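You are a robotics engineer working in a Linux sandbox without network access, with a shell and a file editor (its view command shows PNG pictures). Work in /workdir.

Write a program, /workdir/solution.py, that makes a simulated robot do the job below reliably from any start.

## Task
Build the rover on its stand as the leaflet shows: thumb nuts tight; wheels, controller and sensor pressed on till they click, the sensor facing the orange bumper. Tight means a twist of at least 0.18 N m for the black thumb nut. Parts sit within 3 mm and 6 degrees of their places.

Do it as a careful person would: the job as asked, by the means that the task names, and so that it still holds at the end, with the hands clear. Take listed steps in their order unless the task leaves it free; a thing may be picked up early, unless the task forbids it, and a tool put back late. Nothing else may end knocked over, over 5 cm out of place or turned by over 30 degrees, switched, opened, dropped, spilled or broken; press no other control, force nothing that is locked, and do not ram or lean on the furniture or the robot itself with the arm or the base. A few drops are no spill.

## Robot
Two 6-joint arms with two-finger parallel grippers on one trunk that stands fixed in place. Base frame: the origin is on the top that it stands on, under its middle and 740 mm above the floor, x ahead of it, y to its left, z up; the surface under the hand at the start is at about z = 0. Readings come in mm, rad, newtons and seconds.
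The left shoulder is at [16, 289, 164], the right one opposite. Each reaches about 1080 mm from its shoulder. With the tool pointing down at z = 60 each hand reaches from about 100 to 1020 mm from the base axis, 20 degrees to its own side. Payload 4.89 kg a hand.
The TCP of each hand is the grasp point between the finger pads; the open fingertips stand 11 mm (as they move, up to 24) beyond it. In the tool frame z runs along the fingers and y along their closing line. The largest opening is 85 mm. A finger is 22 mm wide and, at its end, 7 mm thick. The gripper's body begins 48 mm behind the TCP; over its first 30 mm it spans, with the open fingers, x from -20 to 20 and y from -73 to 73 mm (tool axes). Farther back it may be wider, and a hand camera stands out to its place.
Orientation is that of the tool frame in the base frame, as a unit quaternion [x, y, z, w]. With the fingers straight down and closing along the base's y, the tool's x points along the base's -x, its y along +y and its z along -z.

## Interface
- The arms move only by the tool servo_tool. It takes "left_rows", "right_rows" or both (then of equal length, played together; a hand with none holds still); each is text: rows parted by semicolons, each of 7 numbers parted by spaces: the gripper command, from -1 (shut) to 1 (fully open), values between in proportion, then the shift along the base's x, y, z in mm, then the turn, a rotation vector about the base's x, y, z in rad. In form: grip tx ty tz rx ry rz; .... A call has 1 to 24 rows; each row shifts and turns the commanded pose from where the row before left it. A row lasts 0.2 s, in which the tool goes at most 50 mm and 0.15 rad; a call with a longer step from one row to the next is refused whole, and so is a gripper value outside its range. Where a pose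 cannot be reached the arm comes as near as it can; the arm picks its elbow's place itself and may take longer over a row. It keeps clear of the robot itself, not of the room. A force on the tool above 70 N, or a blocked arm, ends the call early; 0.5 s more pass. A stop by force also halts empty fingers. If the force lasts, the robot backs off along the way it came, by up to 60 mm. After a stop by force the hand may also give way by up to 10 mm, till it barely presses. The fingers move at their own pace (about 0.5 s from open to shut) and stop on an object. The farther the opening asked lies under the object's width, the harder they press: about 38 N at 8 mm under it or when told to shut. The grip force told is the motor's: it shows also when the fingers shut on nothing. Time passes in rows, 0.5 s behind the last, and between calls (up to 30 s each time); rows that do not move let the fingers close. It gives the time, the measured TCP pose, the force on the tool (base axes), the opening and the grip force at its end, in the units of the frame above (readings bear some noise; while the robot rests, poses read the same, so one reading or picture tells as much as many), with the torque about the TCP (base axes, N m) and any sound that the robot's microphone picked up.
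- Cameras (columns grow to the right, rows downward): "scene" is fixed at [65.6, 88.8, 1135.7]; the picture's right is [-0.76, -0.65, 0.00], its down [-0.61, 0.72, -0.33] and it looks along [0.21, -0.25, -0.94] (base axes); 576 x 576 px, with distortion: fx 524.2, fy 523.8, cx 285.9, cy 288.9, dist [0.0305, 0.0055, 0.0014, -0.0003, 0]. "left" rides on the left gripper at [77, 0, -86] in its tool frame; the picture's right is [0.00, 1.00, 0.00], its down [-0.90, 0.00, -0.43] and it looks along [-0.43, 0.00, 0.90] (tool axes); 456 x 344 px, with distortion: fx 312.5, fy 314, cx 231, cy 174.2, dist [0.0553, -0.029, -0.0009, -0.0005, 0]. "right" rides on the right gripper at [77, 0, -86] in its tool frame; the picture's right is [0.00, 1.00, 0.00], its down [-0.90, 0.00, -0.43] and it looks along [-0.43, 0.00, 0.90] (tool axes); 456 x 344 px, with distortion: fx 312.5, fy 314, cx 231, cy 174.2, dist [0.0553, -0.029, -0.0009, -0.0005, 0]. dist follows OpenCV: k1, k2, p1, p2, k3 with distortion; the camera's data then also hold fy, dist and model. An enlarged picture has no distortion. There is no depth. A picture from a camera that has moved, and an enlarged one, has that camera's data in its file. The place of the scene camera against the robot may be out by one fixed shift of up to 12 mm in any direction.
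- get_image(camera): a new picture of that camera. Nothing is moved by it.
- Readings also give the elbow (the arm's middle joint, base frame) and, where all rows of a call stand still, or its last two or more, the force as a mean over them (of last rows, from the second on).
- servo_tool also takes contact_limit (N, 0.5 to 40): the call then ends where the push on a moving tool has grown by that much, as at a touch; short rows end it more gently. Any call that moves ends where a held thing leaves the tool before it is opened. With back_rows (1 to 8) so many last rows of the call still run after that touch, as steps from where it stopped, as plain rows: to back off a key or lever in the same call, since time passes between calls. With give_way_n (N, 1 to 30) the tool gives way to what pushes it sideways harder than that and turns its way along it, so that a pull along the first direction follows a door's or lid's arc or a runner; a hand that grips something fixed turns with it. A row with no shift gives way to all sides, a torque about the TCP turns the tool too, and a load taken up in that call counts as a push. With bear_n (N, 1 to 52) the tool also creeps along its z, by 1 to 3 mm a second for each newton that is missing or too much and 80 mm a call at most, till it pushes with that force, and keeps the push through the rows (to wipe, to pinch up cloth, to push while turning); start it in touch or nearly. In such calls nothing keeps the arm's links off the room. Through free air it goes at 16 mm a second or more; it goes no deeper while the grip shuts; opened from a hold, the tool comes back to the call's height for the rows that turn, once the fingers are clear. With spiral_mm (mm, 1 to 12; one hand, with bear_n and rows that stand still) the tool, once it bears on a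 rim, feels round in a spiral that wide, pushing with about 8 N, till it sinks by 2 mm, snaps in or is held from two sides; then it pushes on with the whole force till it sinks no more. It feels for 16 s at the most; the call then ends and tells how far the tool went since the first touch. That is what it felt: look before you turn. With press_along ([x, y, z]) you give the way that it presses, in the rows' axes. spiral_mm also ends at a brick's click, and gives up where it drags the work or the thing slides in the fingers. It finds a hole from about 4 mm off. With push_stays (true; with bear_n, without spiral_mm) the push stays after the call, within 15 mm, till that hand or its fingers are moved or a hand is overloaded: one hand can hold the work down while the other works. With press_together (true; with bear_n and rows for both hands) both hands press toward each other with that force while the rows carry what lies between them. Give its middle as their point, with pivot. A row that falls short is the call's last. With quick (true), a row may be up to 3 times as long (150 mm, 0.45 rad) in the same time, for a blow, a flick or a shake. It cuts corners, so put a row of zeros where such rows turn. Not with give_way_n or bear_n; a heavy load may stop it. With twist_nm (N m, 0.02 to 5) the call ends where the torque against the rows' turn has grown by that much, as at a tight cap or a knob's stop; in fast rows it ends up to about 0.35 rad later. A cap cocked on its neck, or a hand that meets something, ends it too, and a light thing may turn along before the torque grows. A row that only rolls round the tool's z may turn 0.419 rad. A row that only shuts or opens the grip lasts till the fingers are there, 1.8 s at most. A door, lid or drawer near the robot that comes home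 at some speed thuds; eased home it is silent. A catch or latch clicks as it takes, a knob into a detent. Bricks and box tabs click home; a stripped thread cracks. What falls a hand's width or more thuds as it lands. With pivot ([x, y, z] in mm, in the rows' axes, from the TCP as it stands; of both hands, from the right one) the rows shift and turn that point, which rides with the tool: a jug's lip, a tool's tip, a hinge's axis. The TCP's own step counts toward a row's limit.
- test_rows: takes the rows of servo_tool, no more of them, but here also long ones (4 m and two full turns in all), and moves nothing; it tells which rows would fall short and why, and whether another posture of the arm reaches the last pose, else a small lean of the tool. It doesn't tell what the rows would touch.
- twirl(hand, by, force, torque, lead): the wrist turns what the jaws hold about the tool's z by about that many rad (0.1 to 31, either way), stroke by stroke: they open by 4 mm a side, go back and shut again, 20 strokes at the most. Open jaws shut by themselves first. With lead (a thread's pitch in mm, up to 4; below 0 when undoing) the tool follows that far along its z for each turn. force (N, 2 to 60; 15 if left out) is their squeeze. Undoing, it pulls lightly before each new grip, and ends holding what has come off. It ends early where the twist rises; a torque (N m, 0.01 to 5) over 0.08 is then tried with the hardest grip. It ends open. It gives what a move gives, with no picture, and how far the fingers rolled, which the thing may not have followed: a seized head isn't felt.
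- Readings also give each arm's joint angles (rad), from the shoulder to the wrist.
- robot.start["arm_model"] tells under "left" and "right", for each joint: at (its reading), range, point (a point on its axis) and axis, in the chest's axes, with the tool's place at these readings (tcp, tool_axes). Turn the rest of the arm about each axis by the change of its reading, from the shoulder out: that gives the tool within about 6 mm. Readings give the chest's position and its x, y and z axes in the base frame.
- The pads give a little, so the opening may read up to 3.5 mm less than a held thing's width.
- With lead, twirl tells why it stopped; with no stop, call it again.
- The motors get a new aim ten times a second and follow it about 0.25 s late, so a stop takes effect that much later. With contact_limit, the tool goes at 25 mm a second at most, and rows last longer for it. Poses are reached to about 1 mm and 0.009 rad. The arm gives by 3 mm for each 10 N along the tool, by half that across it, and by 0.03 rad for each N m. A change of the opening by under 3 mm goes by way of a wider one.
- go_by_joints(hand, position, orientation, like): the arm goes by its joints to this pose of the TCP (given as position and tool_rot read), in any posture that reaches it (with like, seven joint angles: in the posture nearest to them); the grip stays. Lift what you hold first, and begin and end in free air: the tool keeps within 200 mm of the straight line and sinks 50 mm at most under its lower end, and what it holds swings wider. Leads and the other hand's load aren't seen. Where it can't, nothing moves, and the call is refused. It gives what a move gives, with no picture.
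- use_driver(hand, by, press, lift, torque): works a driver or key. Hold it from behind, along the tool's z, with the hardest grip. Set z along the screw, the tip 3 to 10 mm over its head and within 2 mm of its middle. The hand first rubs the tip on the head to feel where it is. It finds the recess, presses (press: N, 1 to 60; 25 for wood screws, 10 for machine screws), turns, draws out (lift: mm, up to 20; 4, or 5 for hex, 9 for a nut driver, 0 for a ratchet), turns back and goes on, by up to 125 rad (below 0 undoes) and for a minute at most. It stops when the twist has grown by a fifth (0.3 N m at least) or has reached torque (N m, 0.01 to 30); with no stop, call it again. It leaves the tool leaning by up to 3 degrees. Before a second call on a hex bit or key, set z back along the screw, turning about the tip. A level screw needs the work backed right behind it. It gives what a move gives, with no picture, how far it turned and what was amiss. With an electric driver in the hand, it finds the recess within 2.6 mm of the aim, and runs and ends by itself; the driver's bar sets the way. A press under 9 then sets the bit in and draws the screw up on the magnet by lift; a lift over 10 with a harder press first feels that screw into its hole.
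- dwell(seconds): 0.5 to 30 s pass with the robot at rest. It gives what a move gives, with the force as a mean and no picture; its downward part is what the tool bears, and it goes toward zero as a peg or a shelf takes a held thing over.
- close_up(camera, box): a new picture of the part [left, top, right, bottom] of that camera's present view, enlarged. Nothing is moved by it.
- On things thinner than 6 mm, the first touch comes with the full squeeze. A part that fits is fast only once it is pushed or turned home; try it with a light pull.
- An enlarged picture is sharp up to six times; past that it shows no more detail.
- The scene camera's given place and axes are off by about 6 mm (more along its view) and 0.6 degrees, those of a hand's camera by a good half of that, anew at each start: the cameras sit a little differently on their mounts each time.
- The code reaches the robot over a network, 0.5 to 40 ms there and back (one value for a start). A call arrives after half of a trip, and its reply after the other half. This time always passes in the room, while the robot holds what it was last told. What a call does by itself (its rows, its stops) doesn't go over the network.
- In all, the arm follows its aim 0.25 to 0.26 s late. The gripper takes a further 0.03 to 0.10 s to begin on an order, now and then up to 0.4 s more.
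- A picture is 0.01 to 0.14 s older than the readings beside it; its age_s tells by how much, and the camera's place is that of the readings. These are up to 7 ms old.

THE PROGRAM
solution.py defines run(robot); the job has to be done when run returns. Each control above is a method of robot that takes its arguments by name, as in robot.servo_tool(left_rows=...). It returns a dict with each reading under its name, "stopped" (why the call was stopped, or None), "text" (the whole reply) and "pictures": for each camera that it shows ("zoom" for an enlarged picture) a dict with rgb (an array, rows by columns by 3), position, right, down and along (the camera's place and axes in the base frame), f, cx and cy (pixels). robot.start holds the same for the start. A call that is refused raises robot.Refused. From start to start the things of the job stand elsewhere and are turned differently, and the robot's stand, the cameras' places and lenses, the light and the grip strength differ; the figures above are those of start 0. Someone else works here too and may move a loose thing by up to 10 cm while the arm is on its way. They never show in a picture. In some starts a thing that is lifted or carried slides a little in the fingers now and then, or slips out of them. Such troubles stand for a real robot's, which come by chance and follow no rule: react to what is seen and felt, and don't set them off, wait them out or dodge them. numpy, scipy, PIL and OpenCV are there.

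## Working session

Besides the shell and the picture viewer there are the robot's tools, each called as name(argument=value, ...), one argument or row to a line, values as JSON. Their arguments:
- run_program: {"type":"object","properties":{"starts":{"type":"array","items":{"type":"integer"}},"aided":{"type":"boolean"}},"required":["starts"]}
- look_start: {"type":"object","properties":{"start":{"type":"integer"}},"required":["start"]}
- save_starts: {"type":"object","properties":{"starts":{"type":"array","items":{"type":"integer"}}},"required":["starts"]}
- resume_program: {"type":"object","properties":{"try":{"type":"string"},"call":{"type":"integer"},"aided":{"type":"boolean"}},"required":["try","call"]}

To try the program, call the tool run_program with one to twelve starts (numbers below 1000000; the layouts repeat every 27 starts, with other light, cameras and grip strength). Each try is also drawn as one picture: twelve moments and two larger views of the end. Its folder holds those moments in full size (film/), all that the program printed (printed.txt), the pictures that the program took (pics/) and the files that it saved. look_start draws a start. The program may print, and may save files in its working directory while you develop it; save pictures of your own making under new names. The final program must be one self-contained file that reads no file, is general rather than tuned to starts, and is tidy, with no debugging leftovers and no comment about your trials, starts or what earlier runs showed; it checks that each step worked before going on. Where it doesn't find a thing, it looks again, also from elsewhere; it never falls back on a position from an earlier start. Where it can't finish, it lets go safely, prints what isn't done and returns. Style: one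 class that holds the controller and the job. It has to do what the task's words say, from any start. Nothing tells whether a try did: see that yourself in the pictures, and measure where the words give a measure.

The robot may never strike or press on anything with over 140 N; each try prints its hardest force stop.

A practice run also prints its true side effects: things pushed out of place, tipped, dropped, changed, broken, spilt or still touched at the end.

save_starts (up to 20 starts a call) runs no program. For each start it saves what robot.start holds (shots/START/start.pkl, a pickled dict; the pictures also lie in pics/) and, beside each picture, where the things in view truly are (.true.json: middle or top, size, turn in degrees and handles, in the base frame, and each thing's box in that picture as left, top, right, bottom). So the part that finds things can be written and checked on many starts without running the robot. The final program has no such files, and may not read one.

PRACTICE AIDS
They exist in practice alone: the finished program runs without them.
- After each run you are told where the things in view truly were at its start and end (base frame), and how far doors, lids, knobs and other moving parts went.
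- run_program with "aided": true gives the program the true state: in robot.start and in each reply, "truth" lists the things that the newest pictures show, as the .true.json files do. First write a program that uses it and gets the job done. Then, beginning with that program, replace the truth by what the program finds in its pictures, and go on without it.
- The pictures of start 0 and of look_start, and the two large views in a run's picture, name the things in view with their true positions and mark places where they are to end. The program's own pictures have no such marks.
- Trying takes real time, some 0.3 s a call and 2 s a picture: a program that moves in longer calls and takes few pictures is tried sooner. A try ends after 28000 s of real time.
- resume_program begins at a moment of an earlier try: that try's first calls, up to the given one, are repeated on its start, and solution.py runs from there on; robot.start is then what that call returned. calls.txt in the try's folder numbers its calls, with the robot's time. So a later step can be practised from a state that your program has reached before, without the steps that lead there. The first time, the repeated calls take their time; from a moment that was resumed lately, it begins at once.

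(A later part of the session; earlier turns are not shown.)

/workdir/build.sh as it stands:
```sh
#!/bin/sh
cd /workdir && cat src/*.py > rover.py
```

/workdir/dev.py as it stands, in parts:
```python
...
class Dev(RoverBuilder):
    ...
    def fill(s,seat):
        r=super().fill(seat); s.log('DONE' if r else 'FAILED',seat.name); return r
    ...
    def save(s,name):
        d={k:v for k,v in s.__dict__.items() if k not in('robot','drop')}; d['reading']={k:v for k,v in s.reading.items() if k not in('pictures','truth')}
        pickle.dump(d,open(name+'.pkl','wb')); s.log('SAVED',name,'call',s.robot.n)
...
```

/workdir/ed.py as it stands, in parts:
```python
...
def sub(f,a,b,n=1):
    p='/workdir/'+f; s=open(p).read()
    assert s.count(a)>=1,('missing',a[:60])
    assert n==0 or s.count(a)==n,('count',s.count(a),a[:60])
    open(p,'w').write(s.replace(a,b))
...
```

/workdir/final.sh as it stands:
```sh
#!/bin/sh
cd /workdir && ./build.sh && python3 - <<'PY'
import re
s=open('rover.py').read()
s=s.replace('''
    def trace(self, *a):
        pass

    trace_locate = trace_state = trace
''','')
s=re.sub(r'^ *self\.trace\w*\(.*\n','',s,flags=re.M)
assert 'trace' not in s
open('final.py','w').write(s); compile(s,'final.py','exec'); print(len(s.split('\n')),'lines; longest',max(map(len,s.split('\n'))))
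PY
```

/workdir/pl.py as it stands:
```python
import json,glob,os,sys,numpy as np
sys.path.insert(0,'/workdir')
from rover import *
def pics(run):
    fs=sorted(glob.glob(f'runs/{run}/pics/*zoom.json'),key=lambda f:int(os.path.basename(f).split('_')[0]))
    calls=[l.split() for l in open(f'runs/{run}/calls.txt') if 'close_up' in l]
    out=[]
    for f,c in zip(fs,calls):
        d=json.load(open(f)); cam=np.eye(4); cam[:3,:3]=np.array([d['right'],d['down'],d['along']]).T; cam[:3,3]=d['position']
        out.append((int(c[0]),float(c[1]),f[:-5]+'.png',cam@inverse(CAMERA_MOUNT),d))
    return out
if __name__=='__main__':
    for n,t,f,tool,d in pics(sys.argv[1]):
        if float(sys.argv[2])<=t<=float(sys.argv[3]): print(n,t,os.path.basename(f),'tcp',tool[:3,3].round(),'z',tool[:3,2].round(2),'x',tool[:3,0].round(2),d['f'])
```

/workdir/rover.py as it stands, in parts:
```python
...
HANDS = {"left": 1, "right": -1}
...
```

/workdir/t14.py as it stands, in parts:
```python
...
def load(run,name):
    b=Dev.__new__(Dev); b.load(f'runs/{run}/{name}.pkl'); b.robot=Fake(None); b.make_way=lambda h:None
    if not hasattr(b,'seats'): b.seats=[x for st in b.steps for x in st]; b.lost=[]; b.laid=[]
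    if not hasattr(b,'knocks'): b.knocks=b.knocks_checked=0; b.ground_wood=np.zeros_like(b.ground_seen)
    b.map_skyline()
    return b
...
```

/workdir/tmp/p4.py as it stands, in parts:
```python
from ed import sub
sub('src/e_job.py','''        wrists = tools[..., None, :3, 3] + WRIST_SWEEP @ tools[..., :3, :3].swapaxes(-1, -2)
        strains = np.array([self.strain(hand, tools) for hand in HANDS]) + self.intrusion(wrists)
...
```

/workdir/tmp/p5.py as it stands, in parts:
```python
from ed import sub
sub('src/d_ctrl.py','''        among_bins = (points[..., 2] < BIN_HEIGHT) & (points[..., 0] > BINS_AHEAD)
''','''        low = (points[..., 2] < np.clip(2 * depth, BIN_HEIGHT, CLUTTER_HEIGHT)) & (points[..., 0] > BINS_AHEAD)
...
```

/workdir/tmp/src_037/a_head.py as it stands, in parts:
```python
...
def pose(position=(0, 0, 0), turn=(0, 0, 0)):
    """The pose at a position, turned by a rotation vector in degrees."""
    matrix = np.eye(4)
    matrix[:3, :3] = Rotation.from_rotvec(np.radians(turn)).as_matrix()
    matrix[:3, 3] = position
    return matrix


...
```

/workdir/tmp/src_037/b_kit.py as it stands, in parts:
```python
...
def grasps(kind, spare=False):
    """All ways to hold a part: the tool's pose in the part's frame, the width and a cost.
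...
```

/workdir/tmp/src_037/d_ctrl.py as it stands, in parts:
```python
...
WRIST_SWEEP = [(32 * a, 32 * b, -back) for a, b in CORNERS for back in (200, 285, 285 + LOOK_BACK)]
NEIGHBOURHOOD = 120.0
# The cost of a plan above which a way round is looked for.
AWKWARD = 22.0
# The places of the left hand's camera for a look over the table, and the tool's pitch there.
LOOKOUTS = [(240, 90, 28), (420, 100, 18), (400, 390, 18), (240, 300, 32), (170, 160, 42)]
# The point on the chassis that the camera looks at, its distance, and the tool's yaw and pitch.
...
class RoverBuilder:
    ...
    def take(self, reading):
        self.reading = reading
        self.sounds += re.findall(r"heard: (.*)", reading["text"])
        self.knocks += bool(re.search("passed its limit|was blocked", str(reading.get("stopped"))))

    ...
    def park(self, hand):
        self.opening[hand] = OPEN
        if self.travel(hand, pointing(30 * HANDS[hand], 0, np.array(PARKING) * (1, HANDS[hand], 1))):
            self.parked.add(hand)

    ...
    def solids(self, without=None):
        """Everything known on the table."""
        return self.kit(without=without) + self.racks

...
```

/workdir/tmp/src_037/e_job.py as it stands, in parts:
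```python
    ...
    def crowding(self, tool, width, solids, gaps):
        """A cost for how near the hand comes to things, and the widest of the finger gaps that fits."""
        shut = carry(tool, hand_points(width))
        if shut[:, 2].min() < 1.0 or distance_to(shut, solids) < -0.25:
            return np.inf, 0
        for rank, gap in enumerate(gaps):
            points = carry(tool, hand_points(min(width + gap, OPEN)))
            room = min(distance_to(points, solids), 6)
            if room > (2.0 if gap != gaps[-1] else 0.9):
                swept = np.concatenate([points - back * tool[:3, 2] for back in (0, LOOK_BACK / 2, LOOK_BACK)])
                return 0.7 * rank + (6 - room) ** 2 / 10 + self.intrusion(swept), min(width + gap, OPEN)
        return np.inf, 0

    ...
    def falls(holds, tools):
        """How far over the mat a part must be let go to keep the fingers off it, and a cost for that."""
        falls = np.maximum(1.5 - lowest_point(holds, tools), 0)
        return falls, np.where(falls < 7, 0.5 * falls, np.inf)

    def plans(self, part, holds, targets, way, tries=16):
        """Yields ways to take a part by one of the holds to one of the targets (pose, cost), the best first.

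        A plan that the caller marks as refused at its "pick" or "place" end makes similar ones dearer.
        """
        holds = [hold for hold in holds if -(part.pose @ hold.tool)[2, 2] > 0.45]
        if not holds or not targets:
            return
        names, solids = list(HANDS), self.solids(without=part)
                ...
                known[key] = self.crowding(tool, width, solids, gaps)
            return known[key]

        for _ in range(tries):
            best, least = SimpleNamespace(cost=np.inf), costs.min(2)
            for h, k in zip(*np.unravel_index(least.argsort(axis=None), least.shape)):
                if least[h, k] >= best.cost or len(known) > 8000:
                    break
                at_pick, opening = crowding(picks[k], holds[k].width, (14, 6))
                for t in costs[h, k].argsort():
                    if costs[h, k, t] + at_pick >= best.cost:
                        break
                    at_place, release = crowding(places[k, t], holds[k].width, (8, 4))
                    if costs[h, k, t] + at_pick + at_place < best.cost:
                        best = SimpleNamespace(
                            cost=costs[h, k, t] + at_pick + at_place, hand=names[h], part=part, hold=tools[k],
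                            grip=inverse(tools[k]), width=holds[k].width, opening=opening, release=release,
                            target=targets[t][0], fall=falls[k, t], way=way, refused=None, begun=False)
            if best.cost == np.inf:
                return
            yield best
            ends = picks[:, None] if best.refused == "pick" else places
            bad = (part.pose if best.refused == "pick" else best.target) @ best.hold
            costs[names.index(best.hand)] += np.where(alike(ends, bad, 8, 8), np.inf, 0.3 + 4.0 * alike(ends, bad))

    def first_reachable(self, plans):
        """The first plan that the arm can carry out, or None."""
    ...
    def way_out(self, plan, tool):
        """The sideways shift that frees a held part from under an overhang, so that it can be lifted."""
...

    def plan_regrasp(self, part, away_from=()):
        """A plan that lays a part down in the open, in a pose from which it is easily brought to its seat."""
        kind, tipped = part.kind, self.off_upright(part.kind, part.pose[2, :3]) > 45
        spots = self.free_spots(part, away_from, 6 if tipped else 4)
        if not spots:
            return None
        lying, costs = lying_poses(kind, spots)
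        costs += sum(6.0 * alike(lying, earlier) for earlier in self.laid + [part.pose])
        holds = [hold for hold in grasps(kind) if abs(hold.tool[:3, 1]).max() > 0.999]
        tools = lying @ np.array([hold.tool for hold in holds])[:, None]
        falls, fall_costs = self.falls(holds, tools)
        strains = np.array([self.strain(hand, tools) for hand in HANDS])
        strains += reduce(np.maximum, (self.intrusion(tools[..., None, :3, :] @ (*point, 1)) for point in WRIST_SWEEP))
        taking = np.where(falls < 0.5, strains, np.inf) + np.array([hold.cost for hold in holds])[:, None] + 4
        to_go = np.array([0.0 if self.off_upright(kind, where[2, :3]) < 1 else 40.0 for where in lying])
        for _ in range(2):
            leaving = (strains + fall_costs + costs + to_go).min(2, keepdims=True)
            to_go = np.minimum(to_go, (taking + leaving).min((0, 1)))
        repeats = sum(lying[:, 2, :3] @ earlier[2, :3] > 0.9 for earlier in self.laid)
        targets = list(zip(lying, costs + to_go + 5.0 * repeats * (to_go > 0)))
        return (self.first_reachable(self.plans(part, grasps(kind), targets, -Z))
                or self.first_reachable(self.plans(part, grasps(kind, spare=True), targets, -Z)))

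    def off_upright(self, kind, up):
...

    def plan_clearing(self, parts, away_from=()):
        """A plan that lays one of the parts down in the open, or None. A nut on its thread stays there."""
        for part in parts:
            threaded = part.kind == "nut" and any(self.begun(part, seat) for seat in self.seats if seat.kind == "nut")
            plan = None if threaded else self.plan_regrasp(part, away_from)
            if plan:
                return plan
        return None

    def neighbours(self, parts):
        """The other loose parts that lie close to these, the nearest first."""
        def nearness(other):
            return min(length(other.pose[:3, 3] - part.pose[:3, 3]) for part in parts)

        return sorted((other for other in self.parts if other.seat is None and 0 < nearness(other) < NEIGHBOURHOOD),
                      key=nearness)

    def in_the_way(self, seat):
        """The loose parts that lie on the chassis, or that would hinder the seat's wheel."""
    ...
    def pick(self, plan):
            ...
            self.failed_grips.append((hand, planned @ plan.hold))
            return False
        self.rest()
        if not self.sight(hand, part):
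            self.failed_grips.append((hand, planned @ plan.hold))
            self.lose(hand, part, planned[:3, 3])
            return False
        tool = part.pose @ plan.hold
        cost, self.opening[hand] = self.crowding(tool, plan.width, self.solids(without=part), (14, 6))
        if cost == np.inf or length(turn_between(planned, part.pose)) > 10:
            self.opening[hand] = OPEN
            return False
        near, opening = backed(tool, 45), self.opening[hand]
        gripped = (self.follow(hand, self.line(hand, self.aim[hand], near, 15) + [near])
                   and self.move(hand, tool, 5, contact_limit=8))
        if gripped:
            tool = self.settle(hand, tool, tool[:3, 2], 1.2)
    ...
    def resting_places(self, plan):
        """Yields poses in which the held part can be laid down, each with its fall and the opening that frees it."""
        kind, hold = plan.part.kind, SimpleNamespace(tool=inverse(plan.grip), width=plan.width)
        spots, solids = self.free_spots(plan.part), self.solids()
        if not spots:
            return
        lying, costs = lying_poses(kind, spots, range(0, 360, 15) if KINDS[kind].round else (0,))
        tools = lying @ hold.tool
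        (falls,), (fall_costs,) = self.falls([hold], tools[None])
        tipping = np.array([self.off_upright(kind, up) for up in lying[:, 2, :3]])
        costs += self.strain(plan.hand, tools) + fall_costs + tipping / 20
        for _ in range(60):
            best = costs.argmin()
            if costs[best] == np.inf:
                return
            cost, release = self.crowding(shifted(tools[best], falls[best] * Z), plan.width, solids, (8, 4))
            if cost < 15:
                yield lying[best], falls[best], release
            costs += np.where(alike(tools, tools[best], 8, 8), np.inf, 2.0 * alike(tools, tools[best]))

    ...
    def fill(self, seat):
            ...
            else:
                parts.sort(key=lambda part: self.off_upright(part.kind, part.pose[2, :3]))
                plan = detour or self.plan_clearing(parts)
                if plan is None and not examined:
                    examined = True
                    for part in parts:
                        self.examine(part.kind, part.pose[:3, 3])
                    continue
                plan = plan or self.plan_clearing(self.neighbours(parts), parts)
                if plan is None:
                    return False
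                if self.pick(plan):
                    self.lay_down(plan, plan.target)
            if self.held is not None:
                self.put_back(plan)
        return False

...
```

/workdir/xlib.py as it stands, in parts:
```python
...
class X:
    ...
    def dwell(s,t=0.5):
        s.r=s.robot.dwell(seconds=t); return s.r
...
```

```bash
cd /workdir && cat dev.py; sed -n 495,520p runs/037_start32/calls.txt | cut -c1-150; grep -n "44[0-9]\.\|45[0-3]\." runs/037_start32/calls.txt | cut -c1-120 | head -20
```

```text
from dv import *
from rover import *
import time, os
class Dev(RoverBuilder):
    count=0
    def log(s,*a): print('[%.0f]'%s.reading['time_s'],*a,flush=True)
    def snap(s,view,items,text):
        s.count+=1; cv2.imwrite('o%03d.jpg'%s.count,overlay(view,items,1,'%d %s'%(s.count,text))); return s.count
    def trace(s,tag,view,kind,fit,guess):
        n=s.snap(view,[(SHAPES[kind] if isinstance(kind,str) else kind,fit.pose)],tag)
        A=view.tool[:3,:3] if tag=='grip' else np.eye(3)
        if tag=='grip': pickle.dump((view._replace(rgb=view.rgb.astype(np.float16)),kind,guess,fit),open('grip%d.pkl'%n,'wb'))
        s.log(' ',tag,'o%d'%n,'a%.2f s%.2f'%(fit.agreement,fit.shown),(fit.pose[:3,3]-guess[:3,3])@A,turn_between(guess,fit.pose)@A)
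    def trace_miss(s,goal,tool): pass
    def trace_locate(s,views,kind,fit):
        n=[s.snap(v,[(SHAPES[kind],fit.pose)],'locate') for v in views]; s.log('  locate',kind,'o%d'%n[0],show(fit.pose),'up',fit.pose[2,:3],'a%.2f s%.2f %d'%fit[1:])
        pickle.dump((views,kind,fit),open('loc%d.pkl'%n[0],'wb'))
    def search(s,kind,near=None):
        s.log('SEARCH',kind,near)
        if s.reading['time_s']>3600: raise RuntimeError('too long')
        return super().search(kind,near)
    def fill(s,seat):
        r=super().fill(seat); s.log('DONE' if r else 'FAILED',seat.name); return r
    def weigh(s,hand,kind,point,floor):
        r=super().weigh(hand,kind,point,floor); s.log('  weigh',kind,point.round(),round(floor),'%.2f'%r[0]); return r
    def add_part(s,kind,fit):
        if fit.pose is not None: s.log('  found',kind,fit.pose[:3,3].round(1),round(quality(fit),2))
        super().add_part(kind,fit)
    def calibrate(s,h):
        r=super().calibrate(h); s.log('cal',h,r,show(s.correction[h]),show(s.chassis)); return r
    def first_reachable(s,plans):
        p=super().first_reachable(plans)
        if p:
            a,b=p.part.pose@p.hold,p.target@p.hold
            s.log('PLAN',p.part.kind,p.hand,'cost %.1f'%p.cost,'from',p.part.pose[:3,3].round(),'lean %.0f %.0f roll %.0f %.0f'%(angle(a[:3,2],-Z),angle(b[:3,2],-Z),s.roll(p.hand,a),s.roll(p.hand,b)),'tcp',p.hold[:3,3].round(1),'w',p.width,p.opening,p.release)
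        return p
    def trace_state(s,plan,tag): s.state(plan.hand,'%s gap %.1f'%(tag,s.gap(plan)))
    def state(s,h,tag=''):
        r=s.reading; s.log('  ',tag,carry(inverse(s.chassis),r[h+'_position']).round(1),'F',r[h+'_force'],'T',r[h+'_torque'],'o',r[h+'_opening'],r[h+'_gripper_force'])
    DROP=0.0
    def bring(s,plan,target):
        s.drop=plan if s.rng.random()<s.DROP else None
        r=super().bring(plan,target); s.drop=None; return r
    def follow(s,hand,poses,**o):
        plan=getattr(s,'drop',None)
        if plan is not None and len(poses)>8:
            s.drop=None; k=int(s.rng.integers(2,len(poses)-2)); ok=super().follow(hand,poses[:k])
            if not ok: return False
            s.opening[hand]=min(plan.width+12,OPEN); s.log('FORCED DROP',plan.part.kind,carry(s.aim[hand],plan.grip[:3,3]).round())
            super().follow(hand,poses[k:k+2]); return False
        return super().follow(hand,poses,**o)
    def save(s,name):
        d={k:v for k,v in s.__dict__.items() if k not in('robot','drop')}; d['reading']={k:v for k,v in s.reading.items() if k not in('pictures','truth')}
        pickle.dump(d,open(name+'.pkl','wb')); s.log('SAVED',name,'call',s.robot.n)
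    def load(s,f):
        s.__dict__.update(pickle.load(open(f,'rb')))
    def __init__(s,robot,state=None):
        s.robot=Counted(robot); s.rng=np.random.default_rng(int(abs(np.sum(robot.start['left_position']+robot.start['left_force']))*100))
        if state: s.load(state)
        else: RoverBuilder.__init__(s,s.robot)
class Counted:
    def __init__(s,r): s.r=r; s.n=0; s.start=r.start; s.Refused=r.Refused
    def __getattr__(s,k):
        f=getattr(s.r,k)
        def g(**a):
            s.n+=1; r=f(**a)
            if k=='test_rows' and 'fall short' in r['text']: print('   test:',[l for l in r['text'].split('\n') if 'fall short' in l][0][:200])
            elif r.get('stopped') and not ('as much as was asked' in r['stopped'] and a.get('contact_limit') not in(8,4)): print('   #%d stop:'%s.n,r['stopped'][:110])
            if k=='servo_tool' and 'short' in r['text']: print('   #%d SHORT:'%s.n,[l for l in r['text'].split('\n') if 'short' in l][0][:200])
            snd=[l for l in r.get('text','').split('\n') if any(w in l.lower() for w in('sound','heard','click','thud'))]
            if snd: print('   #%d'%s.n,snd)
            return r
        return g
class Dev2(Dev):
    def start_nut(s,plan,seat,feel):
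        if not feel and s.rng.random()<0.15:
            off=s.rng.uniform(1.8,3.2)*heading(s.rng.uniform(0,360)); s.log('FORCED OFFSET',off)
            s.move(plan.hand,shifted(s.aim[plan.hand],off))
        return super().start_nut(plan,seat,feel)
    def screw_on(s,plan,seat):
        r=super().screw_on(plan,seat)
        if r: s.__dict__.setdefault('tight',[]).append((plan.hand,plan.target@plan.hold))
        return r
    def retest(s):
        for hand,tool in s.tight[:2]:
            s.make_way(hand); s.travel(hand,backed(tool,70)); s.set_fingers(hand,40); s.move(hand,tool,6,contact_limit=8); s.settle(hand,tool,-Z,.5)
            s.take(s.robot.twirl(hand=hand,by=3,lead=1.0,torque=0.19)); s.lose_track(hand); s.log('RETEST',s.reading['fingers rolled'],s.reading['stopped'])
            s.withdraw(hand,70); s.true_pose(hand)
495 501.0 s servo_tool
496 502.0 s dwell
497 502.1 s close_up
498 519.4 s test_rows
499 519.5 s test_rows
500 522.0 s servo_tool
501 523.0 s dwell
502 523.0 s close_up
503 524.5 s servo_tool
504 527.0 s servo_tool
505 527.1 s close_up
506 527.8 s servo_tool
507 528.9 s dwell
508 528.9 s close_up
509 529.8 s servo_tool
510 531.0 s servo_tool
511 531.1 s test_rows
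512 534.5 s servo_tool
513 535.5 s dwell
514 535.5 s close_up
515 536.7 s servo_tool
516 538.2 s servo_tool
517 539.2 s servo_tool
518 540.7 s servo_tool
519 549.2 s servo_tool
520 554.2 s servo_tool
443:443 440.2 s dwell
444:444 440.2 s close_up
445:445 440.9 s servo_tool
446:446 442.0 s dwell
447:447 442.0 s close_up
448:448 442.8 s servo_tool
449:449 443.8 s dwell
450:450 443.8 s close_up
451:451 444.8 s servo_tool
452:452 445.9 s servo_tool
453:453 446.1 s test_rows
454:454 449.0 s servo_tool
455:455 449.9 s servo_tool
456:456 451.0 s dwell
457:457 452.3 s servo_tool
458:458 452.8 s test_rows
```

```bash
cd /workdir && cat > tmp/p6.py <<'E'
from ed import *
J='src/e_job.py'
sub('src/d_ctrl.py','''NEIGHBOURHOOD = 120.0
''','''NEIGHBOURHOOD = 120.0
# By how much the fingers may stand wider than a part, the widest first, and the room that they then need.
PICK_GAPS, RELEASE_GAPS = ((14, 2.0), (6, 0.9)), ((8, 2.0), (4, 0.9))
TIGHT_GAPS = PICK_GAPS + ((3.5, 0.2),)
''')
sub(J,'''        for rank, gap in enumerate(gaps):''','''        for rank, (gap, needed) in enumerate(gaps):''')
sub(J,'''            if room > (2.0 if gap != gaps[-1] else 0.9):''','''            if room > needed:''')
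sub(J,'''    def plans(self, part, holds, targets, way, tries=16):''','''    def plans(self, part, holds, targets, way, pick_gaps=PICK_GAPS, tries=16):''')
sub(J,'holds[k].width, (14, 6))','holds[k].width, pick_gaps)')
sub(J,'holds[k].width, (8, 4))','holds[k].width, RELEASE_GAPS)')
sub(J,'''                            target=targets[t][0], fall=falls[k, t], way=way, refused=None, begun=False)''','''                            gaps=pick_gaps, target=targets[t][0], fall=falls[k, t], way=way, refused=None, begun=False)''')
sub(J,'self.solids(without=part), (14, 6))','self.solids(without=part), plan.gaps)')
sub(J,'solids, (8, 4))','solids, RELEASE_GAPS)')
sub(J,'''        return (self.first_reachable(self.plans(part, grasps(kind), targets, -Z))
                or self.first_reachable(self.plans(part, grasps(kind, spare=True), targets, -Z)))
''','''        return (self.first_reachable(self.plans(part, grasps(kind), targets, -Z, gaps))
                or self.first_reachable(self.plans(part, grasps(kind, spare=True), targets, -Z, gaps)))
''')
sub(J,'def plan_regrasp(self, part, away_from=()):','def plan_regrasp(self, part, away_from=(), gaps=PICK_GAPS):')
sub(J,'def plan_clearing(self, parts, away_from=()):','def plan_clearing(self, parts, away_from=(), gaps=PICK_GAPS):')
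sub(J,'self.plan_regrasp(part, away_from)','self.plan_regrasp(part, away_from, gaps)')
sub(J,'''                plan = plan or self.plan_clearing(self.neighbours(parts), parts)
''','''                plan = (plan or self.plan_clearing(self.neighbours(parts), parts)
                        or self.plan_clearing(parts, gaps=TIGHT_GAPS))
''')
E
PYTHONPATH=. python3 tmp/p6.py && ./build.sh && cat > t58.py <<'E'
from t14 import *
b=load('037_start32','fail')
seat=b.seats[6]
parts=b.in_the_way(seat)
t=time.time(); p=b.plan_clearing(parts,gaps=TIGHT_GAPS); print(time.time()-t)
if p: print(p.target.round(1), b.way_out(p,p.part.pose@p.hold))
E
python3 t58.py; ls runs/*/fail.pkl
```

```text
[541] PLAN spacer right cost 16.6 from [246. -68.  51.] lean 15 15 roll 43 -1 tcp [21.  -5.6  0. ] w 15 18.5 23
3.4562785625457764
[[ -0.    0.9   0.5 270. ]
 [ -0.   -0.5   0.9  95. ]
 [  1.    0.    0.    7.1]
 [  0.    0.    0.    1. ]] [0. 0. 0.]
runs/022_start27/fail.pkl
runs/022_start31/fail.pkl
runs/022_start35/fail.pkl
runs/022_start38/fail.pkl
runs/023_start57/fail.pkl
runs/024_start81/fail.pkl
runs/024_start84/fail.pkl
runs/025_start115/fail.pkl
runs/037_start32/fail.pkl
```

```bash
cd /workdir && cat > solution.py <<'E'
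import sys
sys.path.insert(0,'/workdir')
from dev import *
def run(robot):
    b=Dev(robot,'/workdir/runs/037_start32/fail.pkl'); b.DROP=0.0
    try:
        b.take(robot.dwell(seconds=0.5))
        if not b.fill(b.seats[6]): b.save('fail')
    except Exception:
        import traceback; traceback.print_exc(file=sys.stdout); b.save('fail')
    finally:
        for h in HANDS: b.park(h)
        print('cpu',time.process_time())
E
```

```text
(no output)
```

resume_program(
  try="037_start32",
  call=518,
)

```text
start 32: the program ran to its end; ended at 647 s after 77 calls; force stops 0; side effects: none; picture: runs/038_start32/film.png
truly, at the start (base frame, mm): yellow gear motor middle [312.0, 82.0, 11.0], turned -32.0 degrees; yellow gear motor middle [220.0, 125.0, 11.0], turned -147.0 degrees; yellow gear motor middle [360.0, -272.0, 11.0], turned -175.0 degrees; blue battery pack middle [111.0, 147.0, 10.0], turned 17.0 degrees; wooden deck middle [400.0, -424.0, 26.0], turned 76.0 degrees; white spacer middle [392.0, 272.0, 12.0], turned -81.0 degrees; white spacer middle [418.0, -219.0, 12.0], turned -172.0 degrees; white spacer middle [307.0, -172.0, 12.0], turned -77.0 degrees; rover wheel middle [172.0, 298.0, 34.0], turned -172.0 degrees; rover wheel middle [217.0, -333.0, 34.0], turned 6.0 degrees; rover wheel middle [223.0, -393.0, 34.0], turned -174.0 degrees; black thumb nut middle [359.0, 163.0, 9.0], turned -163.0 degrees; black thumb nut middle [285.0, -239.0, 9.0], turned -169.0 degrees; distance sensor middle [404.0, 369.0, 14.0], turned -150.0 degrees; leaflet middle [617.0, -82.0, 133.0], turned -85.0 degrees; rover base middle [296.0, -50.0, 59.0], turned -90.0 degrees
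truly, at the end (base frame, mm): yellow gear motor middle [255.0, 6.0, 55.0], turned 0.0 degrees; yellow gear motor middle [347.0, 6.0, 55.0], turned -180.0 degrees; yellow gear motor middle [345.0, -106.0, 55.0], turned 179.0 degrees; blue battery pack middle [301.0, -51.0, 54.0], turned -90.0 degrees; wooden deck middle [400.0, -424.0, 26.0], turned 76.0 degrees; white spacer middle [392.0, 272.0, 12.0], turned -81.0 degrees; white spacer middle [212.0, -16.0, 56.0], turned 97.0 degrees; rover wheel middle [181.0, 238.0, 34.0], turned 8.0 degrees; rover wheel middle [172.0, 298.0, 34.0], turned -172.0 degrees; rover wheel middle [217.0, -333.0, 34.0], turned 6.0 degrees; rover wheel middle [223.0, -393.0, 34.0], turned -174.0 degrees; black thumb nut middle [359.0, 163.0, 9.0], turned -163.0 degrees; black thumb nut middle [285.0, -239.0, 9.0], turned -169.0 degrees; distance sensor middle [404.0, 369.0, 14.0], turned -150.0 degrees; small stock bin middle [350.0, -580.0, 35.0], turned -90.0 degrees; small stock bin middle [350.0, 480.0, 35.0], turned -90.0 degrees
[566]   locate spacer o38 [245.57 -67.91  50.81 -65.91 -73.17 -69.11] up [ 1.    0.05 -0.01] a0.97 s0.97 373
[566]   found spacer [245.6 -67.9  50.8] 0.97
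[566] PLAN spacer right cost 10.5 from [246. -68.  51.] lean 30 60 roll 72 4 tcp [ 22.3  -0.  -12.9] w 15 18.5 23
[585]   sight o41 a1.00 s0.57 [-0.17 -1.21  0.02] [ 0.08  0.   -0.07]
[599]   grip o42 a0.86 s0.71 [-0.86 -0.19  0.01] [0.01 0.52 0.12]
[604] PLAN spacer right cost 2.0 from [270.  95.  11.] lean 0 0 roll 6 -21 tcp [  0.    0.  -25.8] w 15 29 23
[612]   sight o43 a0.96 s1.00 [-1.17  1.9  -0.02] [ 0.06 -0.04 -0.  ]
[627]   grip o44 a0.94 s0.68 [-0.11 -0.17  0.05] [ 0.04 -0.38  0.  ]
[627]   chassis o45 a0.81 s0.53 [ 0.36 -0.25  0.  ] [-0.   -0.    0.06]
[638]    in gap 0.0 [-89.4  34.8  37. ] F [-0.8, -0.1, 0.6] T [0.0, 0.02, 0.0] o 13.9 33.8
[642]   seat o46 a0.94 s0.96 [0.62 0.3  0.09] [ 0.1  -0.64 -0.  ]
[642] DONE front right spacer
cpu 33.359903807
```

```bash
cd /workdir && for s in 260 250 81 225; do echo == $s; grep -v '^$' runs/037_start$s/printed.txt | grep -B3 -A2 'SHORT\|SEARCH\|left the tool' | grep -v 'weigh\|chassis o' | cut -c1-170; done; ./final.sh; python3 -m pyflakes final.py
```

```text
== 260
[114]   found wheel [ -69. -463.   34.] 0.57
[134]   locate wheel o1 [ 572.2   645.29   34.7  -102.81   -0.   -134.73] up [ 0.96 -0.11  0.27] a0.18 s0.95 -380
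[134]   found wheel [572.2 645.3  34.7] 0.18
[134] SEARCH wheel None
--
   #273 SHORT: right hand out of reach, approached as far as the arm can: row 2 (row 2: the arm would meet the robot's body; short by 26.0 mm and 0.035 rad)
   #279 SHORT: right hand out of reach, approached as far as the arm can: row 2 (row 2: the arm would meet the robot's body; short by 26.0 mm and 0.035 rad)
   #285 SHORT: right hand out of reach, approached as far as the arm can: row 2 (row 2: the arm would meet the robot's body; short by 27.0 mm and 0.035 rad)
[309]   locate wheel o4 [ 175.33 -372.83   31.35   32.11  -29.65   37.19] up [0.6  0.32 0.73] a0.97 s0.97 548
[309]   found wheel [ 175.3 -372.8   31.4] 0.97
--
[645] PLAN nut right cost 0.0 from [ 392. -274.    9.] lean 0 0 roll -5 -6 tcp [-0.  -0.  20.3] w 26 40 34
[651]   sight o47 a0.95 s1.00 [-0.43  0.36 -0.01] [ 0. -0.  0.]
A nut is not where it should be; looking for it.
[659] SEARCH nut [ 391.84 -273.59    9.02]
--
[1506] PLAN wheel right cost 3.8 from [ 175. -373.   31.] lean 54 0 roll 52 -135 tcp [ 6.5 -3.7  3.5] w 56 70 64
[1514]   sight o83 a0.32 s1.00 [-1.27  0.91  0.02] [ -50.74 -118.43 -119.38]
A wheel is not where it should be; looking for it.
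[1515] SEARCH wheel [ 175.33 -372.83   31.35]
== 250
   test: right hand would fall short: row 21, 22, 23, 24 (row 21: the arm would meet the robot's body; short by 3.0 mm and 0.0 rad; no clear posture reaches the last pose
[1320] PLAN wheel right cost 6.0 from [ 141. -317.   34.] lean 60 60 roll 37 -25 tcp [  3.7  -0.  -10. ] w 56 70 64
[1329]   sight o69 a0.98 s1.00 [-0.5  -0.21 -0.1 ] [-0.05  0.    0.36]
   #858 SHORT: right hand out of reach, approached as far as the arm can: row 10 (row 10: the arm would meet the robot's body; short by 4.0 mm and 0.0 rad)
[1349]   grip o70 a0.90 s1.00 [ 0.67 -0.2   0.22] [ 0.02  0.12 -0.12]
[1354] PLAN wheel right cost 1.3 from [ 320. -215.   28.] lean 0 0 roll -45 65 tcp [ 7.5 -0.   3.5] w 56 70 64
== 81
[173] DONE front left motor
[173] PLAN motor right cost 1.3 from [ 327. -253.   11.] lean 0 0 roll 7 133 tcp [-17.5   0.  -17.7] w 18.7 32.7 26.7
[177]   sight o9 a0.93 s1.00 [-0.46 -0.65  0.03] [-0.01 -0.05  0.1 ]
   #214 stop: stopped in row 18 (right hand): the held thing left the tool; the commanded pose is now the measured one
A motor is not where it should be; looking for it.
[189] SEARCH motor [ 285.8  -181.9    50.32]
[203]   locate motor o10 [ 289.33 -162.22   10.43 -125.89 -127.8    -0.13] up [ 0.01 -0.01 -1.  ] a0.88 s1.00 328
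--
[251]   sight o17 a0.91 s1.00 [-0.16  0.85  0.  ] [-0.01  0.01 -0.14]
   #277 stop: stopped in row 10 (left hand): the force on the tool changed by as much as was asked; the commanded pose now l
A motor is not where it should be; looking for it.
[258] SEARCH motor [242.2   31.69  10.97]
[272]   locate motor o18 [241.18  31.3   10.98 -38.8  175.36   0.  ] up [-0.01 -0.   -1.  ] a0.94 s0.93 337
--
[455] PLAN spacer left cost 0.3 from [403. 178.  11.] lean 0 0 roll 7 74 tcp [-0.   0.  17.8] w 15 29 23
[459]   sight o37 a0.99 s1.00 [-0.71  0.61 -0.  ] [-0.06 -0.04 -0.  ]
A spacer is not where it should be; looking for it.
[470] SEARCH spacer [401.79 178.89  11.37]
== 225
[147] PLAN motor left cost 0.5 from [250. -71.  11.] lean 0 0 roll 56 47 tcp [-17.5   0.   17.7] w 18.7 32.7 26.7
[151]   sight o5 a0.90 s1.00 [-0.52  0.06  0.  ] [-0.01 -0.01  0.08]
A motor is not where it should be; looking for it.
[162] SEARCH motor [249.93 -70.77  10.94]
2068 lines; longest 120
python3.13: No module named pyflakes
```

```bash
cd /workdir && cp final.py solution.py && cp final.py tmp/final_039.py && rm -rf tmp/src_039 && cp -r src tmp/src_039 && md5sum solution.py && ls runs | sed 's/.*start//' | sort -nu | tr '\n' ' '; python3 - <<'E'
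import ast,builtins,re
s=open('/workdir/solution.py').read(); t=ast.parse(s)
names={n.id for n in ast.walk(t) if isinstance(n,ast.Name) and isinstance(n.ctx,ast.Load)}
attrs={n.attr for n in ast.walk(t) if isinstance(n,ast.Attribute)}
defs={n.name for n in ast.walk(t) if isinstance(n,(ast.FunctionDef,ast.ClassDef))}
stores={n.id for n in ast.walk(t) if isinstance(n,ast.Name) and isinstance(n.ctx,ast.Store)}
args={a.arg for n in ast.walk(t) if isinstance(n,ast.arguments) for a in n.args+n.kwonlyargs+[x for x in (n.vararg,n.kwarg) if x]}
imps={(a.asname or a.name) for n in ast.walk(t) if isinstance(n,(ast.Import,ast.ImportFrom)) for a in n.names}
print('\nundefined',names-defs-stores-args-imps-set(dir(builtins)))
print('unused',(defs|stores|imps)-names-attrs)
print(re.findall(r'open\(|pickle|truth|imwrite',s))
E
```

```text
f955f14666ef2157d6540fd5ff13ce33  solution.py
0 1 2 3 5 6 7 8 10 11 14 15 16 17 18 19 20 21 22 23 24 25 26 27 28 29 30 31 32 33 34 35 36 38 40 43 44 49 50 54 56 57 58 59 60 61 62 64 65 66 67 81 83 84 86 87 89 92 94 109 112 115 117 118 120 217 220 223 225 228 229 231 233 236 238 239 242 244 250 258 260 263 269 
undefined {'refusal', 'error'}
unused {'_', 'score', '__init__'}
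[]
```

run_program(
  starts=[302,304,306,314,319,320],
)

```text
start 302: the program ran to its end; ended at 1538 s after 1030 calls; force stops 0; side effects: none; picture: runs/039_start302/film.png
truly, at the start (base frame, mm): yellow gear motor middle [312.0, 82.0, 11.0], turned -32.0 degrees; yellow gear motor middle [220.0, 125.0, 11.0], turned -147.0 degrees; yellow gear motor middle [126.0, -72.0, 11.0], turned -4.0 degrees; yellow gear motor middle [360.0, -272.0, 11.0], turned -175.0 degrees; blue battery pack middle [111.0, 147.0, 10.0], turned 17.0 degrees; wooden deck middle [400.0, -424.0, 26.0], turned 76.0 degrees; white spacer middle [392.0, 272.0, 12.0], turned -81.0 degrees; white spacer middle [418.0, -219.0, 12.0], turned -172.0 degrees; white spacer middle [307.0, -172.0, 12.0], turned -77.0 degrees; white spacer middle [412.0, -22.0, 12.0], turned 146.0 degrees; rover wheel middle [181.0, 238.0, 34.0], turned 8.0 degrees; rover wheel middle [172.0, 298.0, 34.0], turned -172.0 degrees; rover wheel middle [217.0, -333.0, 34.0], turned 6.0 degrees; rover wheel middle [223.0, -393.0, 34.0], turned -174.0 degrees; black thumb nut middle [387.0, 59.0, 9.0], turned 175.0 degrees; black thumb nut middle [359.0, 163.0, 9.0], turned -163.0 degrees
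truly, at the end (base frame, mm): wooden deck middle [300.0, -50.0, 93.0], turned -90.0 degrees; rover wheel middle [235.0, -124.0, 54.0], turned -180.0 degrees; rover wheel middle [366.0, 23.0, 54.0], turned -178.0 degrees; rover wheel middle [366.0, -124.0, 54.0], turned -2.0 degrees; rover wheel middle [234.0, 23.0, 54.0], turned -2.0 degrees; black thumb nut middle [211.0, -16.0, 80.0], turned 107.0 degrees; black thumb nut middle [389.0, -84.0, 80.0], turned 109.0 degrees; black thumb nut middle [389.0, -16.0, 80.0], turned 176.0 degrees; black thumb nut middle [211.0, -84.0, 80.0], turned 146.0 degrees; green controller middle [336.0, -50.0, 80.0], turned 90.0 degrees; distance sensor middle [267.0, -50.0, 125.0], turned -90.0 degrees; small stock bin middle [350.0, -580.0, 35.0], turned -90.0 degrees; small stock bin middle [350.0, 480.0, 35.0], turned -90.0 degrees
A spacer is not where it should be; looking for it.
A wheel is not where it should be; looking for it.
The rover is built.

start 304: the program ran to its end; ended at 1491 s after 1065 calls; force stops 0; side effects: none; picture: runs/039_start304/film.png
truly, at the start (base frame, mm): yellow gear motor middle [139.0, -38.0, 11.0], turned 34.0 degrees; yellow gear motor middle [139.0, 115.0, 11.0], turned -154.0 degrees; yellow gear motor middle [213.0, -143.0, 11.0], turned 17.0 degrees; yellow gear motor middle [252.0, -262.0, 11.0], turned 176.0 degrees; blue battery pack middle [309.0, 368.0, 10.0], turned -32.0 degrees; wooden deck middle [436.0, -386.0, 26.0], turned -71.0 degrees; white spacer middle [78.0, -20.0, 12.0], turned 88.0 degrees; white spacer middle [439.0, 203.0, 12.0], turned -19.0 degrees; white spacer middle [378.0, 257.0, 12.0], turned -143.0 degrees; white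 spacer middle [242.0, 182.0, 12.0], turned 27.0 degrees; rover wheel middle [193.0, 274.0, 34.0], turned 16.0 degrees; rover wheel middle [176.0, 331.0, 34.0], turned -164.0 degrees; rover wheel middle [140.0, -256.0, 34.0], turned -1.0 degrees; rover wheel middle [140.0, -316.0, 34.0], turned 179.0 degrees; black thumb nut middle [417.0, -258.0, 9.0], turned -64.0 degrees; black thumb nut middle [253.0, -424.0, 9.0], turned -100.0 degrees
truly, at the end (base frame, mm): wooden deck middle [299.0, -50.0, 93.0], turned -90.0 degrees; white spacer middle [389.0, -84.0, 55.0], turned 16.0 degrees; rover wheel middle [234.0, 24.0, 54.0], turned 0.0 degrees; rover wheel middle [365.0, 24.0, 54.0], turned -180.0 degrees; rover wheel middle [234.0, -123.0, 54.0], turned -1.0 degrees; rover wheel middle [365.0, -123.0, 54.0], turned -180.0 degrees; black thumb nut middle [211.0, -84.0, 80.0], turned -97.0 degrees; black thumb nut middle [389.0, -16.0, 80.0], turned 1.0 degrees; black thumb nut middle [389.0, -84.0, 80.0], turned 29.0 degrees; black thumb nut middle [211.0, -16.0, 80.0], turned 12.0 degrees; green controller middle [335.0, -50.0, 80.0], turned 90.0 degrees; distance sensor middle [267.0, -50.0, 125.0], turned -90.0 degrees; small stock bin middle [350.0, -580.0, 35.0], turned -90.0 degrees; small stock bin middle [350.0, 480.0, 35.0], turned -90.0 degrees
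The rover is built.

start 306: the program ran to its end; ended at 1578 s after 1112 calls; force stops 0; side effects: none; picture: runs/039_start306/film.png
truly, at the start (base frame, mm): yellow gear motor middle [218.0, 191.0, 11.0], turned -13.0 degrees; yellow gear motor middle [217.0, 287.0, 11.0], turned 174.0 degrees; yellow gear motor middle [249.0, -76.0, 11.0], turned 3.0 degrees; yellow gear motor middle [365.0, -160.0, 11.0], turned -150.0 degrees; blue battery pack middle [361.0, 407.0, 10.0], turned -86.0 degrees; wooden deck middle [449.0, -346.0, 26.0], turned -89.0 degrees; white spacer middle [366.0, 153.0, 12.0], turned -90.0 degrees; white spacer middle [445.0, 110.0, 12.0], turned 33.0 degrees; white spacer middle [317.0, 213.0, 12.0], turned 71.0 degrees; rover wheel middle [127.0, 207.0, 34.0], turned 25.0 degrees; rover wheel middle [197.0, -250.0, 34.0], turned 15.0 degrees; rover wheel middle [213.0, -308.0, 34.0], turned -165.0 degrees; black thumb nut middle [185.0, -34.0, 9.0], turned -90.0 degrees; black thumb nut middle [142.0, 2.0, 9.0], turned -97.0 degrees; black thumb nut middle [452.0, -237.0, 9.0], turned 24.0 degrees; black thumb nut middle [445.0, -32.0, 9.0], turned 123.0 degrees
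truly, at the end (base frame, mm): wooden deck middle [299.0, 50.0, 93.0], turned -90.0 degrees; white spacer middle [210.0, 84.0, 55.0], turned 91.0 degrees; rover wheel middle [365.0, -23.0, 54.0], turned 180.0 degrees; rover wheel middle [366.0, 123.0, 54.0], turned 178.0 degrees; rover wheel middle [233.0, -23.0, 54.0], turned -1.0 degrees; rover wheel middle [235.0, 123.0, 54.0], turned -1.0 degrees; black thumb nut middle [211.0, 16.0, 80.0], turned -177.0 degrees; black thumb nut middle [389.0, 16.0, 80.0], turned -177.0 degrees; black thumb nut middle [211.0, 84.0, 80.0], turned -1.0 degrees; black thumb nut middle [389.0, 84.0, 80.0], turned 88.0 degrees; green controller middle [335.0, 49.0, 80.0], turned 90.0 degrees; distance sensor middle [267.0, 50.0, 125.0], turned -90.0 degrees; small stock bin middle [350.0, 580.0, 35.0], turned -90.0 degrees; small stock bin middle [350.0, -480.0, 35.0], turned -90.0 degrees
A battery is not where it should be; looking for it.
A motor is not where it should be; looking for it.
A controller is not where it should be; looking for it.
The rover is built.

start 314: the program ran to its end; ended at 1549 s after 1111 calls; force stops 0; side effects: none; picture: runs/039_start314/film.png
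truly, at the start (base frame, mm): yellow gear motor middle [257.0, 64.0, 11.0], turned -23.0 degrees; yellow gear motor middle [74.0, 122.0, 11.0], turned 151.0 degrees; yellow gear motor middle [251.0, -196.0, 11.0], turned -3.0 degrees; yellow gear motor middle [120.0, -241.0, 11.0], turned 168.0 degrees; blue battery pack middle [373.0, 38.0, 10.0], turned -154.0 degrees; wooden deck middle [409.0, -436.0, 26.0], turned -89.0 degrees; white spacer middle [1.0, 178.0, 12.0], turned -66.0 degrees; white spacer middle [470.0, 159.0, 12.0], turned 98.0 degrees; white spacer middle [162.0, 283.0, 12.0], turned 141.0 degrees; rover wheel middle [299.0, 183.0, 34.0], turned -13.0 degrees; rover wheel middle [312.0, 242.0, 34.0], turned 167.0 degrees; rover wheel middle [171.0, -333.0, 34.0], turned 2.0 degrees; rover wheel middle [176.0, -370.0, 30.0], turned 162.0 degrees; black thumb nut middle [190.0, -147.0, 9.0], turned -91.0 degrees; black thumb nut middle [392.0, -273.0, 9.0], turned 90.0 degrees; black thumb nut middle [124.0, -57.0, 9.0], turned 138.0 degrees
truly, at the end (base frame, mm): wooden deck middle [250.0, -50.0, 93.0], turned -90.0 degrees; rover wheel middle [184.0, 23.0, 54.0], turned 0.0 degrees; rover wheel middle [185.0, -124.0, 54.0], turned 0.0 degrees; rover wheel middle [316.0, -123.0, 54.0], turned 0.0 degrees; rover wheel middle [315.0, 23.0, 54.0], turned -4.0 degrees; black thumb nut middle [339.0, -84.0, 80.0], turned -145.0 degrees; black thumb nut middle [161.0, -84.0, 80.0], turned 59.0 degrees; black thumb nut middle [339.0, -16.0, 80.0], turned 74.0 degrees; black thumb nut middle [161.0, -16.0, 80.0], turned -74.0 degrees; green controller middle [286.0, -50.0, 80.0], turned 90.0 degrees; distance sensor middle [218.0, -50.0,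 125.0], turned -90.0 degrees
A nut is not where it should be; looking for it.
A wheel is not where it should be; looking for it.
The rover is built.

start 319: the program ran to its end; ended at 1513 s after 1076 calls; force stops 0; side effects: none; picture: runs/039_start319/film.png
truly, at the start (base frame, mm): yellow gear motor middle [304.0, 61.0, 11.0], turned -11.0 degrees; yellow gear motor middle [127.0, 56.0, 11.0], turned -154.0 degrees; yellow gear motor middle [214.0, -182.0, 11.0], turned 13.0 degrees; yellow gear motor middle [291.0, -300.0, 11.0], turned -157.0 degrees; blue battery pack middle [460.0, 183.0, 10.0], turned -98.0 degrees; wooden deck middle [397.0, -416.0, 26.0], turned -95.0 degrees; white spacer middle [402.0, -223.0, 12.0], turned -39.0 degrees; white spacer middle [211.0, 284.0, 12.0], turned -13.0 degrees; white spacer middle [484.0, 238.0, 12.0], turned 98.0 degrees; white spacer middle [188.0, 109.0, 12.0], turned 152.0 degrees; rover wheel middle [141.0, 206.0, 34.0], turned 16.0 degrees; rover wheel middle [125.0, 264.0, 34.0], turned -164.0 degrees; rover wheel middle [194.0, -309.0, 15.0], turned 5.0 degrees; rover wheel middle [202.0, -366.0, 19.0], turned -137.0 degrees; black thumb nut middle [174.0, -496.0, 9.0], turned 19.0 degrees; black thumb nut middle [157.0, -33.0, 9.0], turned -89.0 degrees
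truly, at the end (base frame, mm): blue battery pack middle [300.0, -50.0, 54.0], turned -90.0 degrees; wooden deck middle [300.0, -50.0, 93.0], turned -90.0 degrees; white spacer middle [388.0, -85.0, 55.0], turned 126.0 degrees; rover wheel middle [234.0, -123.0, 54.0], turned 180.0 degrees; rover wheel middle [366.0, 23.0, 54.0], turned 178.0 degrees; rover wheel middle [365.0, -124.0, 54.0], turned -173.0 degrees; rover wheel middle [235.0, 24.0, 54.0], turned -167.0 degrees; black thumb nut middle [389.0, -17.0, 80.0], turned -15.0 degrees; black thumb nut middle [389.0, -85.0, 80.0], turned -140.0 degrees; black thumb nut middle [211.0, -84.0, 80.0], turned 180.0 degrees; black thumb nut middle [211.0, -16.0, 80.0], turned 143.0 degrees; green controller middle [336.0, -50.0, 80.0], turned -90.0 degrees; distance sensor middle [268.0, -50.0, 125.0], turned -91.0 degrees; small stock bin middle [350.0, -580.0, 35.0], turned -90.0 degrees
The rover is built.

start 320: the program ran to its end; ended at 1644 s after 1179 calls; force stops 0; side effects: none; picture: runs/039_start320/film.png
truly, at the start (base frame, mm): yellow gear motor middle [316.0, 59.0, 11.0], turned -22.0 degrees; yellow gear motor middle [347.0, 139.0, 11.0], turned 169.0 degrees; yellow gear motor middle [155.0, -83.0, 11.0], turned 32.0 degrees; yellow gear motor middle [222.0, -265.0, 11.0], turned -171.0 degrees; blue battery pack middle [8.0, 298.0, 10.0], turned 132.0 degrees; wooden deck middle [519.0, -398.0, 26.0], turned 129.0 degrees; white spacer middle [29.0, 67.0, 12.0], turned 73.0 degrees; white spacer middle [380.0, 293.0, 12.0], turned 100.0 degrees; white spacer middle [241.0, 231.0, 12.0], turned 109.0 degrees; rover wheel middle [317.0, 219.0, 34.0], turned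 14.0 degrees; rover wheel middle [303.0, 277.0, 34.0], turned -166.0 degrees; rover wheel middle [267.0, -355.0, 34.0], turned 9.0 degrees; rover wheel middle [277.0, -415.0, 34.0], turned -171.0 degrees; black thumb nut middle [78.0, -27.0, 9.0], turned -79.0 degrees; black thumb nut middle [213.0, -530.0, 9.0], turned -137.0 degrees; black thumb nut middle [227.0, -199.0, 9.0], turned -163.0 degrees
truly, at the end (base frame, mm): wooden deck middle [300.0, -51.0, 93.0], turned -90.0 degrees; rover wheel middle [235.0, 23.0, 54.0], turned 0.0 degrees; rover wheel middle [234.0, -123.0, 54.0], turned 0.0 degrees; rover wheel middle [366.0, 23.0, 54.0], turned 180.0 degrees; rover wheel middle [366.0, -123.0, 54.0], turned 179.0 degrees; black thumb nut middle [389.0, -84.0, 80.0], turned 93.0 degrees; black thumb nut middle [389.0, -16.0, 80.0], turned -54.0 degrees; black thumb nut middle [211.0, -84.0, 80.0], turned 135.0 degrees; black thumb nut middle [211.0, -16.0, 80.0], turned -172.0 degrees; green controller middle [336.0, -51.0, 80.0], turned 90.0 degrees; distance sensor middle [268.0, -51.0, 125.0], turned -90.0 degrees; small stock bin middle [350.0, -580.0, 35.0], turned -90.0 degrees; small stock bin middle [350.0, 480.0, 35.0], turned -90.0 degrees
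A controller is not where it should be; looking for it.
The rover is built.
```

```bash
cd /workdir; ls runs/039_start319/film; ls runs/039_start319/pics | grep png | sort -n | tail -32 | tr '\n' ' '; cat t48.py; cat mont.py
```

```text
00_0s.png
01_35s.png
02_85s.png
03_121s.png
04_189s.png
05_271s.png
06_426s.png
07_583s.png
08_839s.png
09_1065s.png
10_1337s.png
11_1513s.png
1024_zoom.png 1027_zoom.png 1030_zoom.png 1033_zoom.png 1039_zoom.png 1040_zoom.png 1043_zoom.png 1046_zoom.png 1049_zoom.png 1052_zoom.png 1059_zoom.png 1064_zoom.png 1067_zoom.png 1070_zoom.png 1076_zoom.png 1077_zoom.png 1080_zoom.png 1083_zoom.png 1086_zoom.png 1089_zoom.png 1095_zoom.png 1100_zoom.png 1103_zoom.png 1106_zoom.png 1110_zoom.png 1113_zoom.png 1119_zoom.png 1120_zoom.png 1123_zoom.png 1126_zoom.png 1129_zoom.png 1136_zoom.png from PIL import Image, ImageDraw
from pl import *
rows=[]
for run in ['034_start220','034_start225','034_start229','036_start260','036_start250','036_start263']:
    P=pics(run); f0=min(p[4]['f'] for p in P)
    low=next(k for k,p in enumerate(P) if p[3][2,3]<125 and p[1]>90 and p[4]['f']>f0*1.1 and p[4]['position'][2]<215)
    last=-99
    for k in range(low,len(P)):
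        n,t,f,tool,d=P[k]
        reach=(20-d['position'][2])/d['along'][2]
        if d['f']<f0*1.06 and abs(reach-330)<12 and d['position'][2]>250:
            if k-last>5:
                print(run,n,t,[ (p[0],p[1],p[3][:3,3].round().tolist()) for p in P[k-3:k]])
                rows.append([(run[-3:],p) for p in P[k-3:k+4]])
            last=k
m=Image.new('RGB',(7*220,166*len(rows)))
for r,row in enumerate(rows):
    for c,(s,p) in enumerate(row):
        i=Image.open(p[2]).convert('RGB').resize((220,166)); ImageDraw.Draw(i).text((3,3),f'{s} {p[1]:.0f}s',fill='yellow'); m.paste(i,(220*c,166*r))
m.save('tmp/ev.png')
import sys, cv2, numpy as np
def mont(files, out, cols=2, h=None):
    ims=[cv2.imread(f) if isinstance(f,str) else f for f in files]
    if h: ims=[cv2.resize(i,(int(i.shape[1]*h/i.shape[0]),h),interpolation=cv2.INTER_AREA) for i in ims]
    H=max(i.shape[0] for i in ims); W=max(i.shape[1] for i in ims)
    rows=(len(ims)+cols-1)//cols
    M=np.zeros((rows*H,cols*W,3),np.uint8)
    for k,i in enumerate(ims):
        M[k//cols*H:k//cols*H+i.shape[0],k%cols*W:k%cols*W+i.shape[1]]=i
    cv2.imwrite(out,M)
if __name__=='__main__':
    mont(sys.argv[4:],sys.argv[1],int(sys.argv[2]),int(sys.argv[3]) or None)
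```

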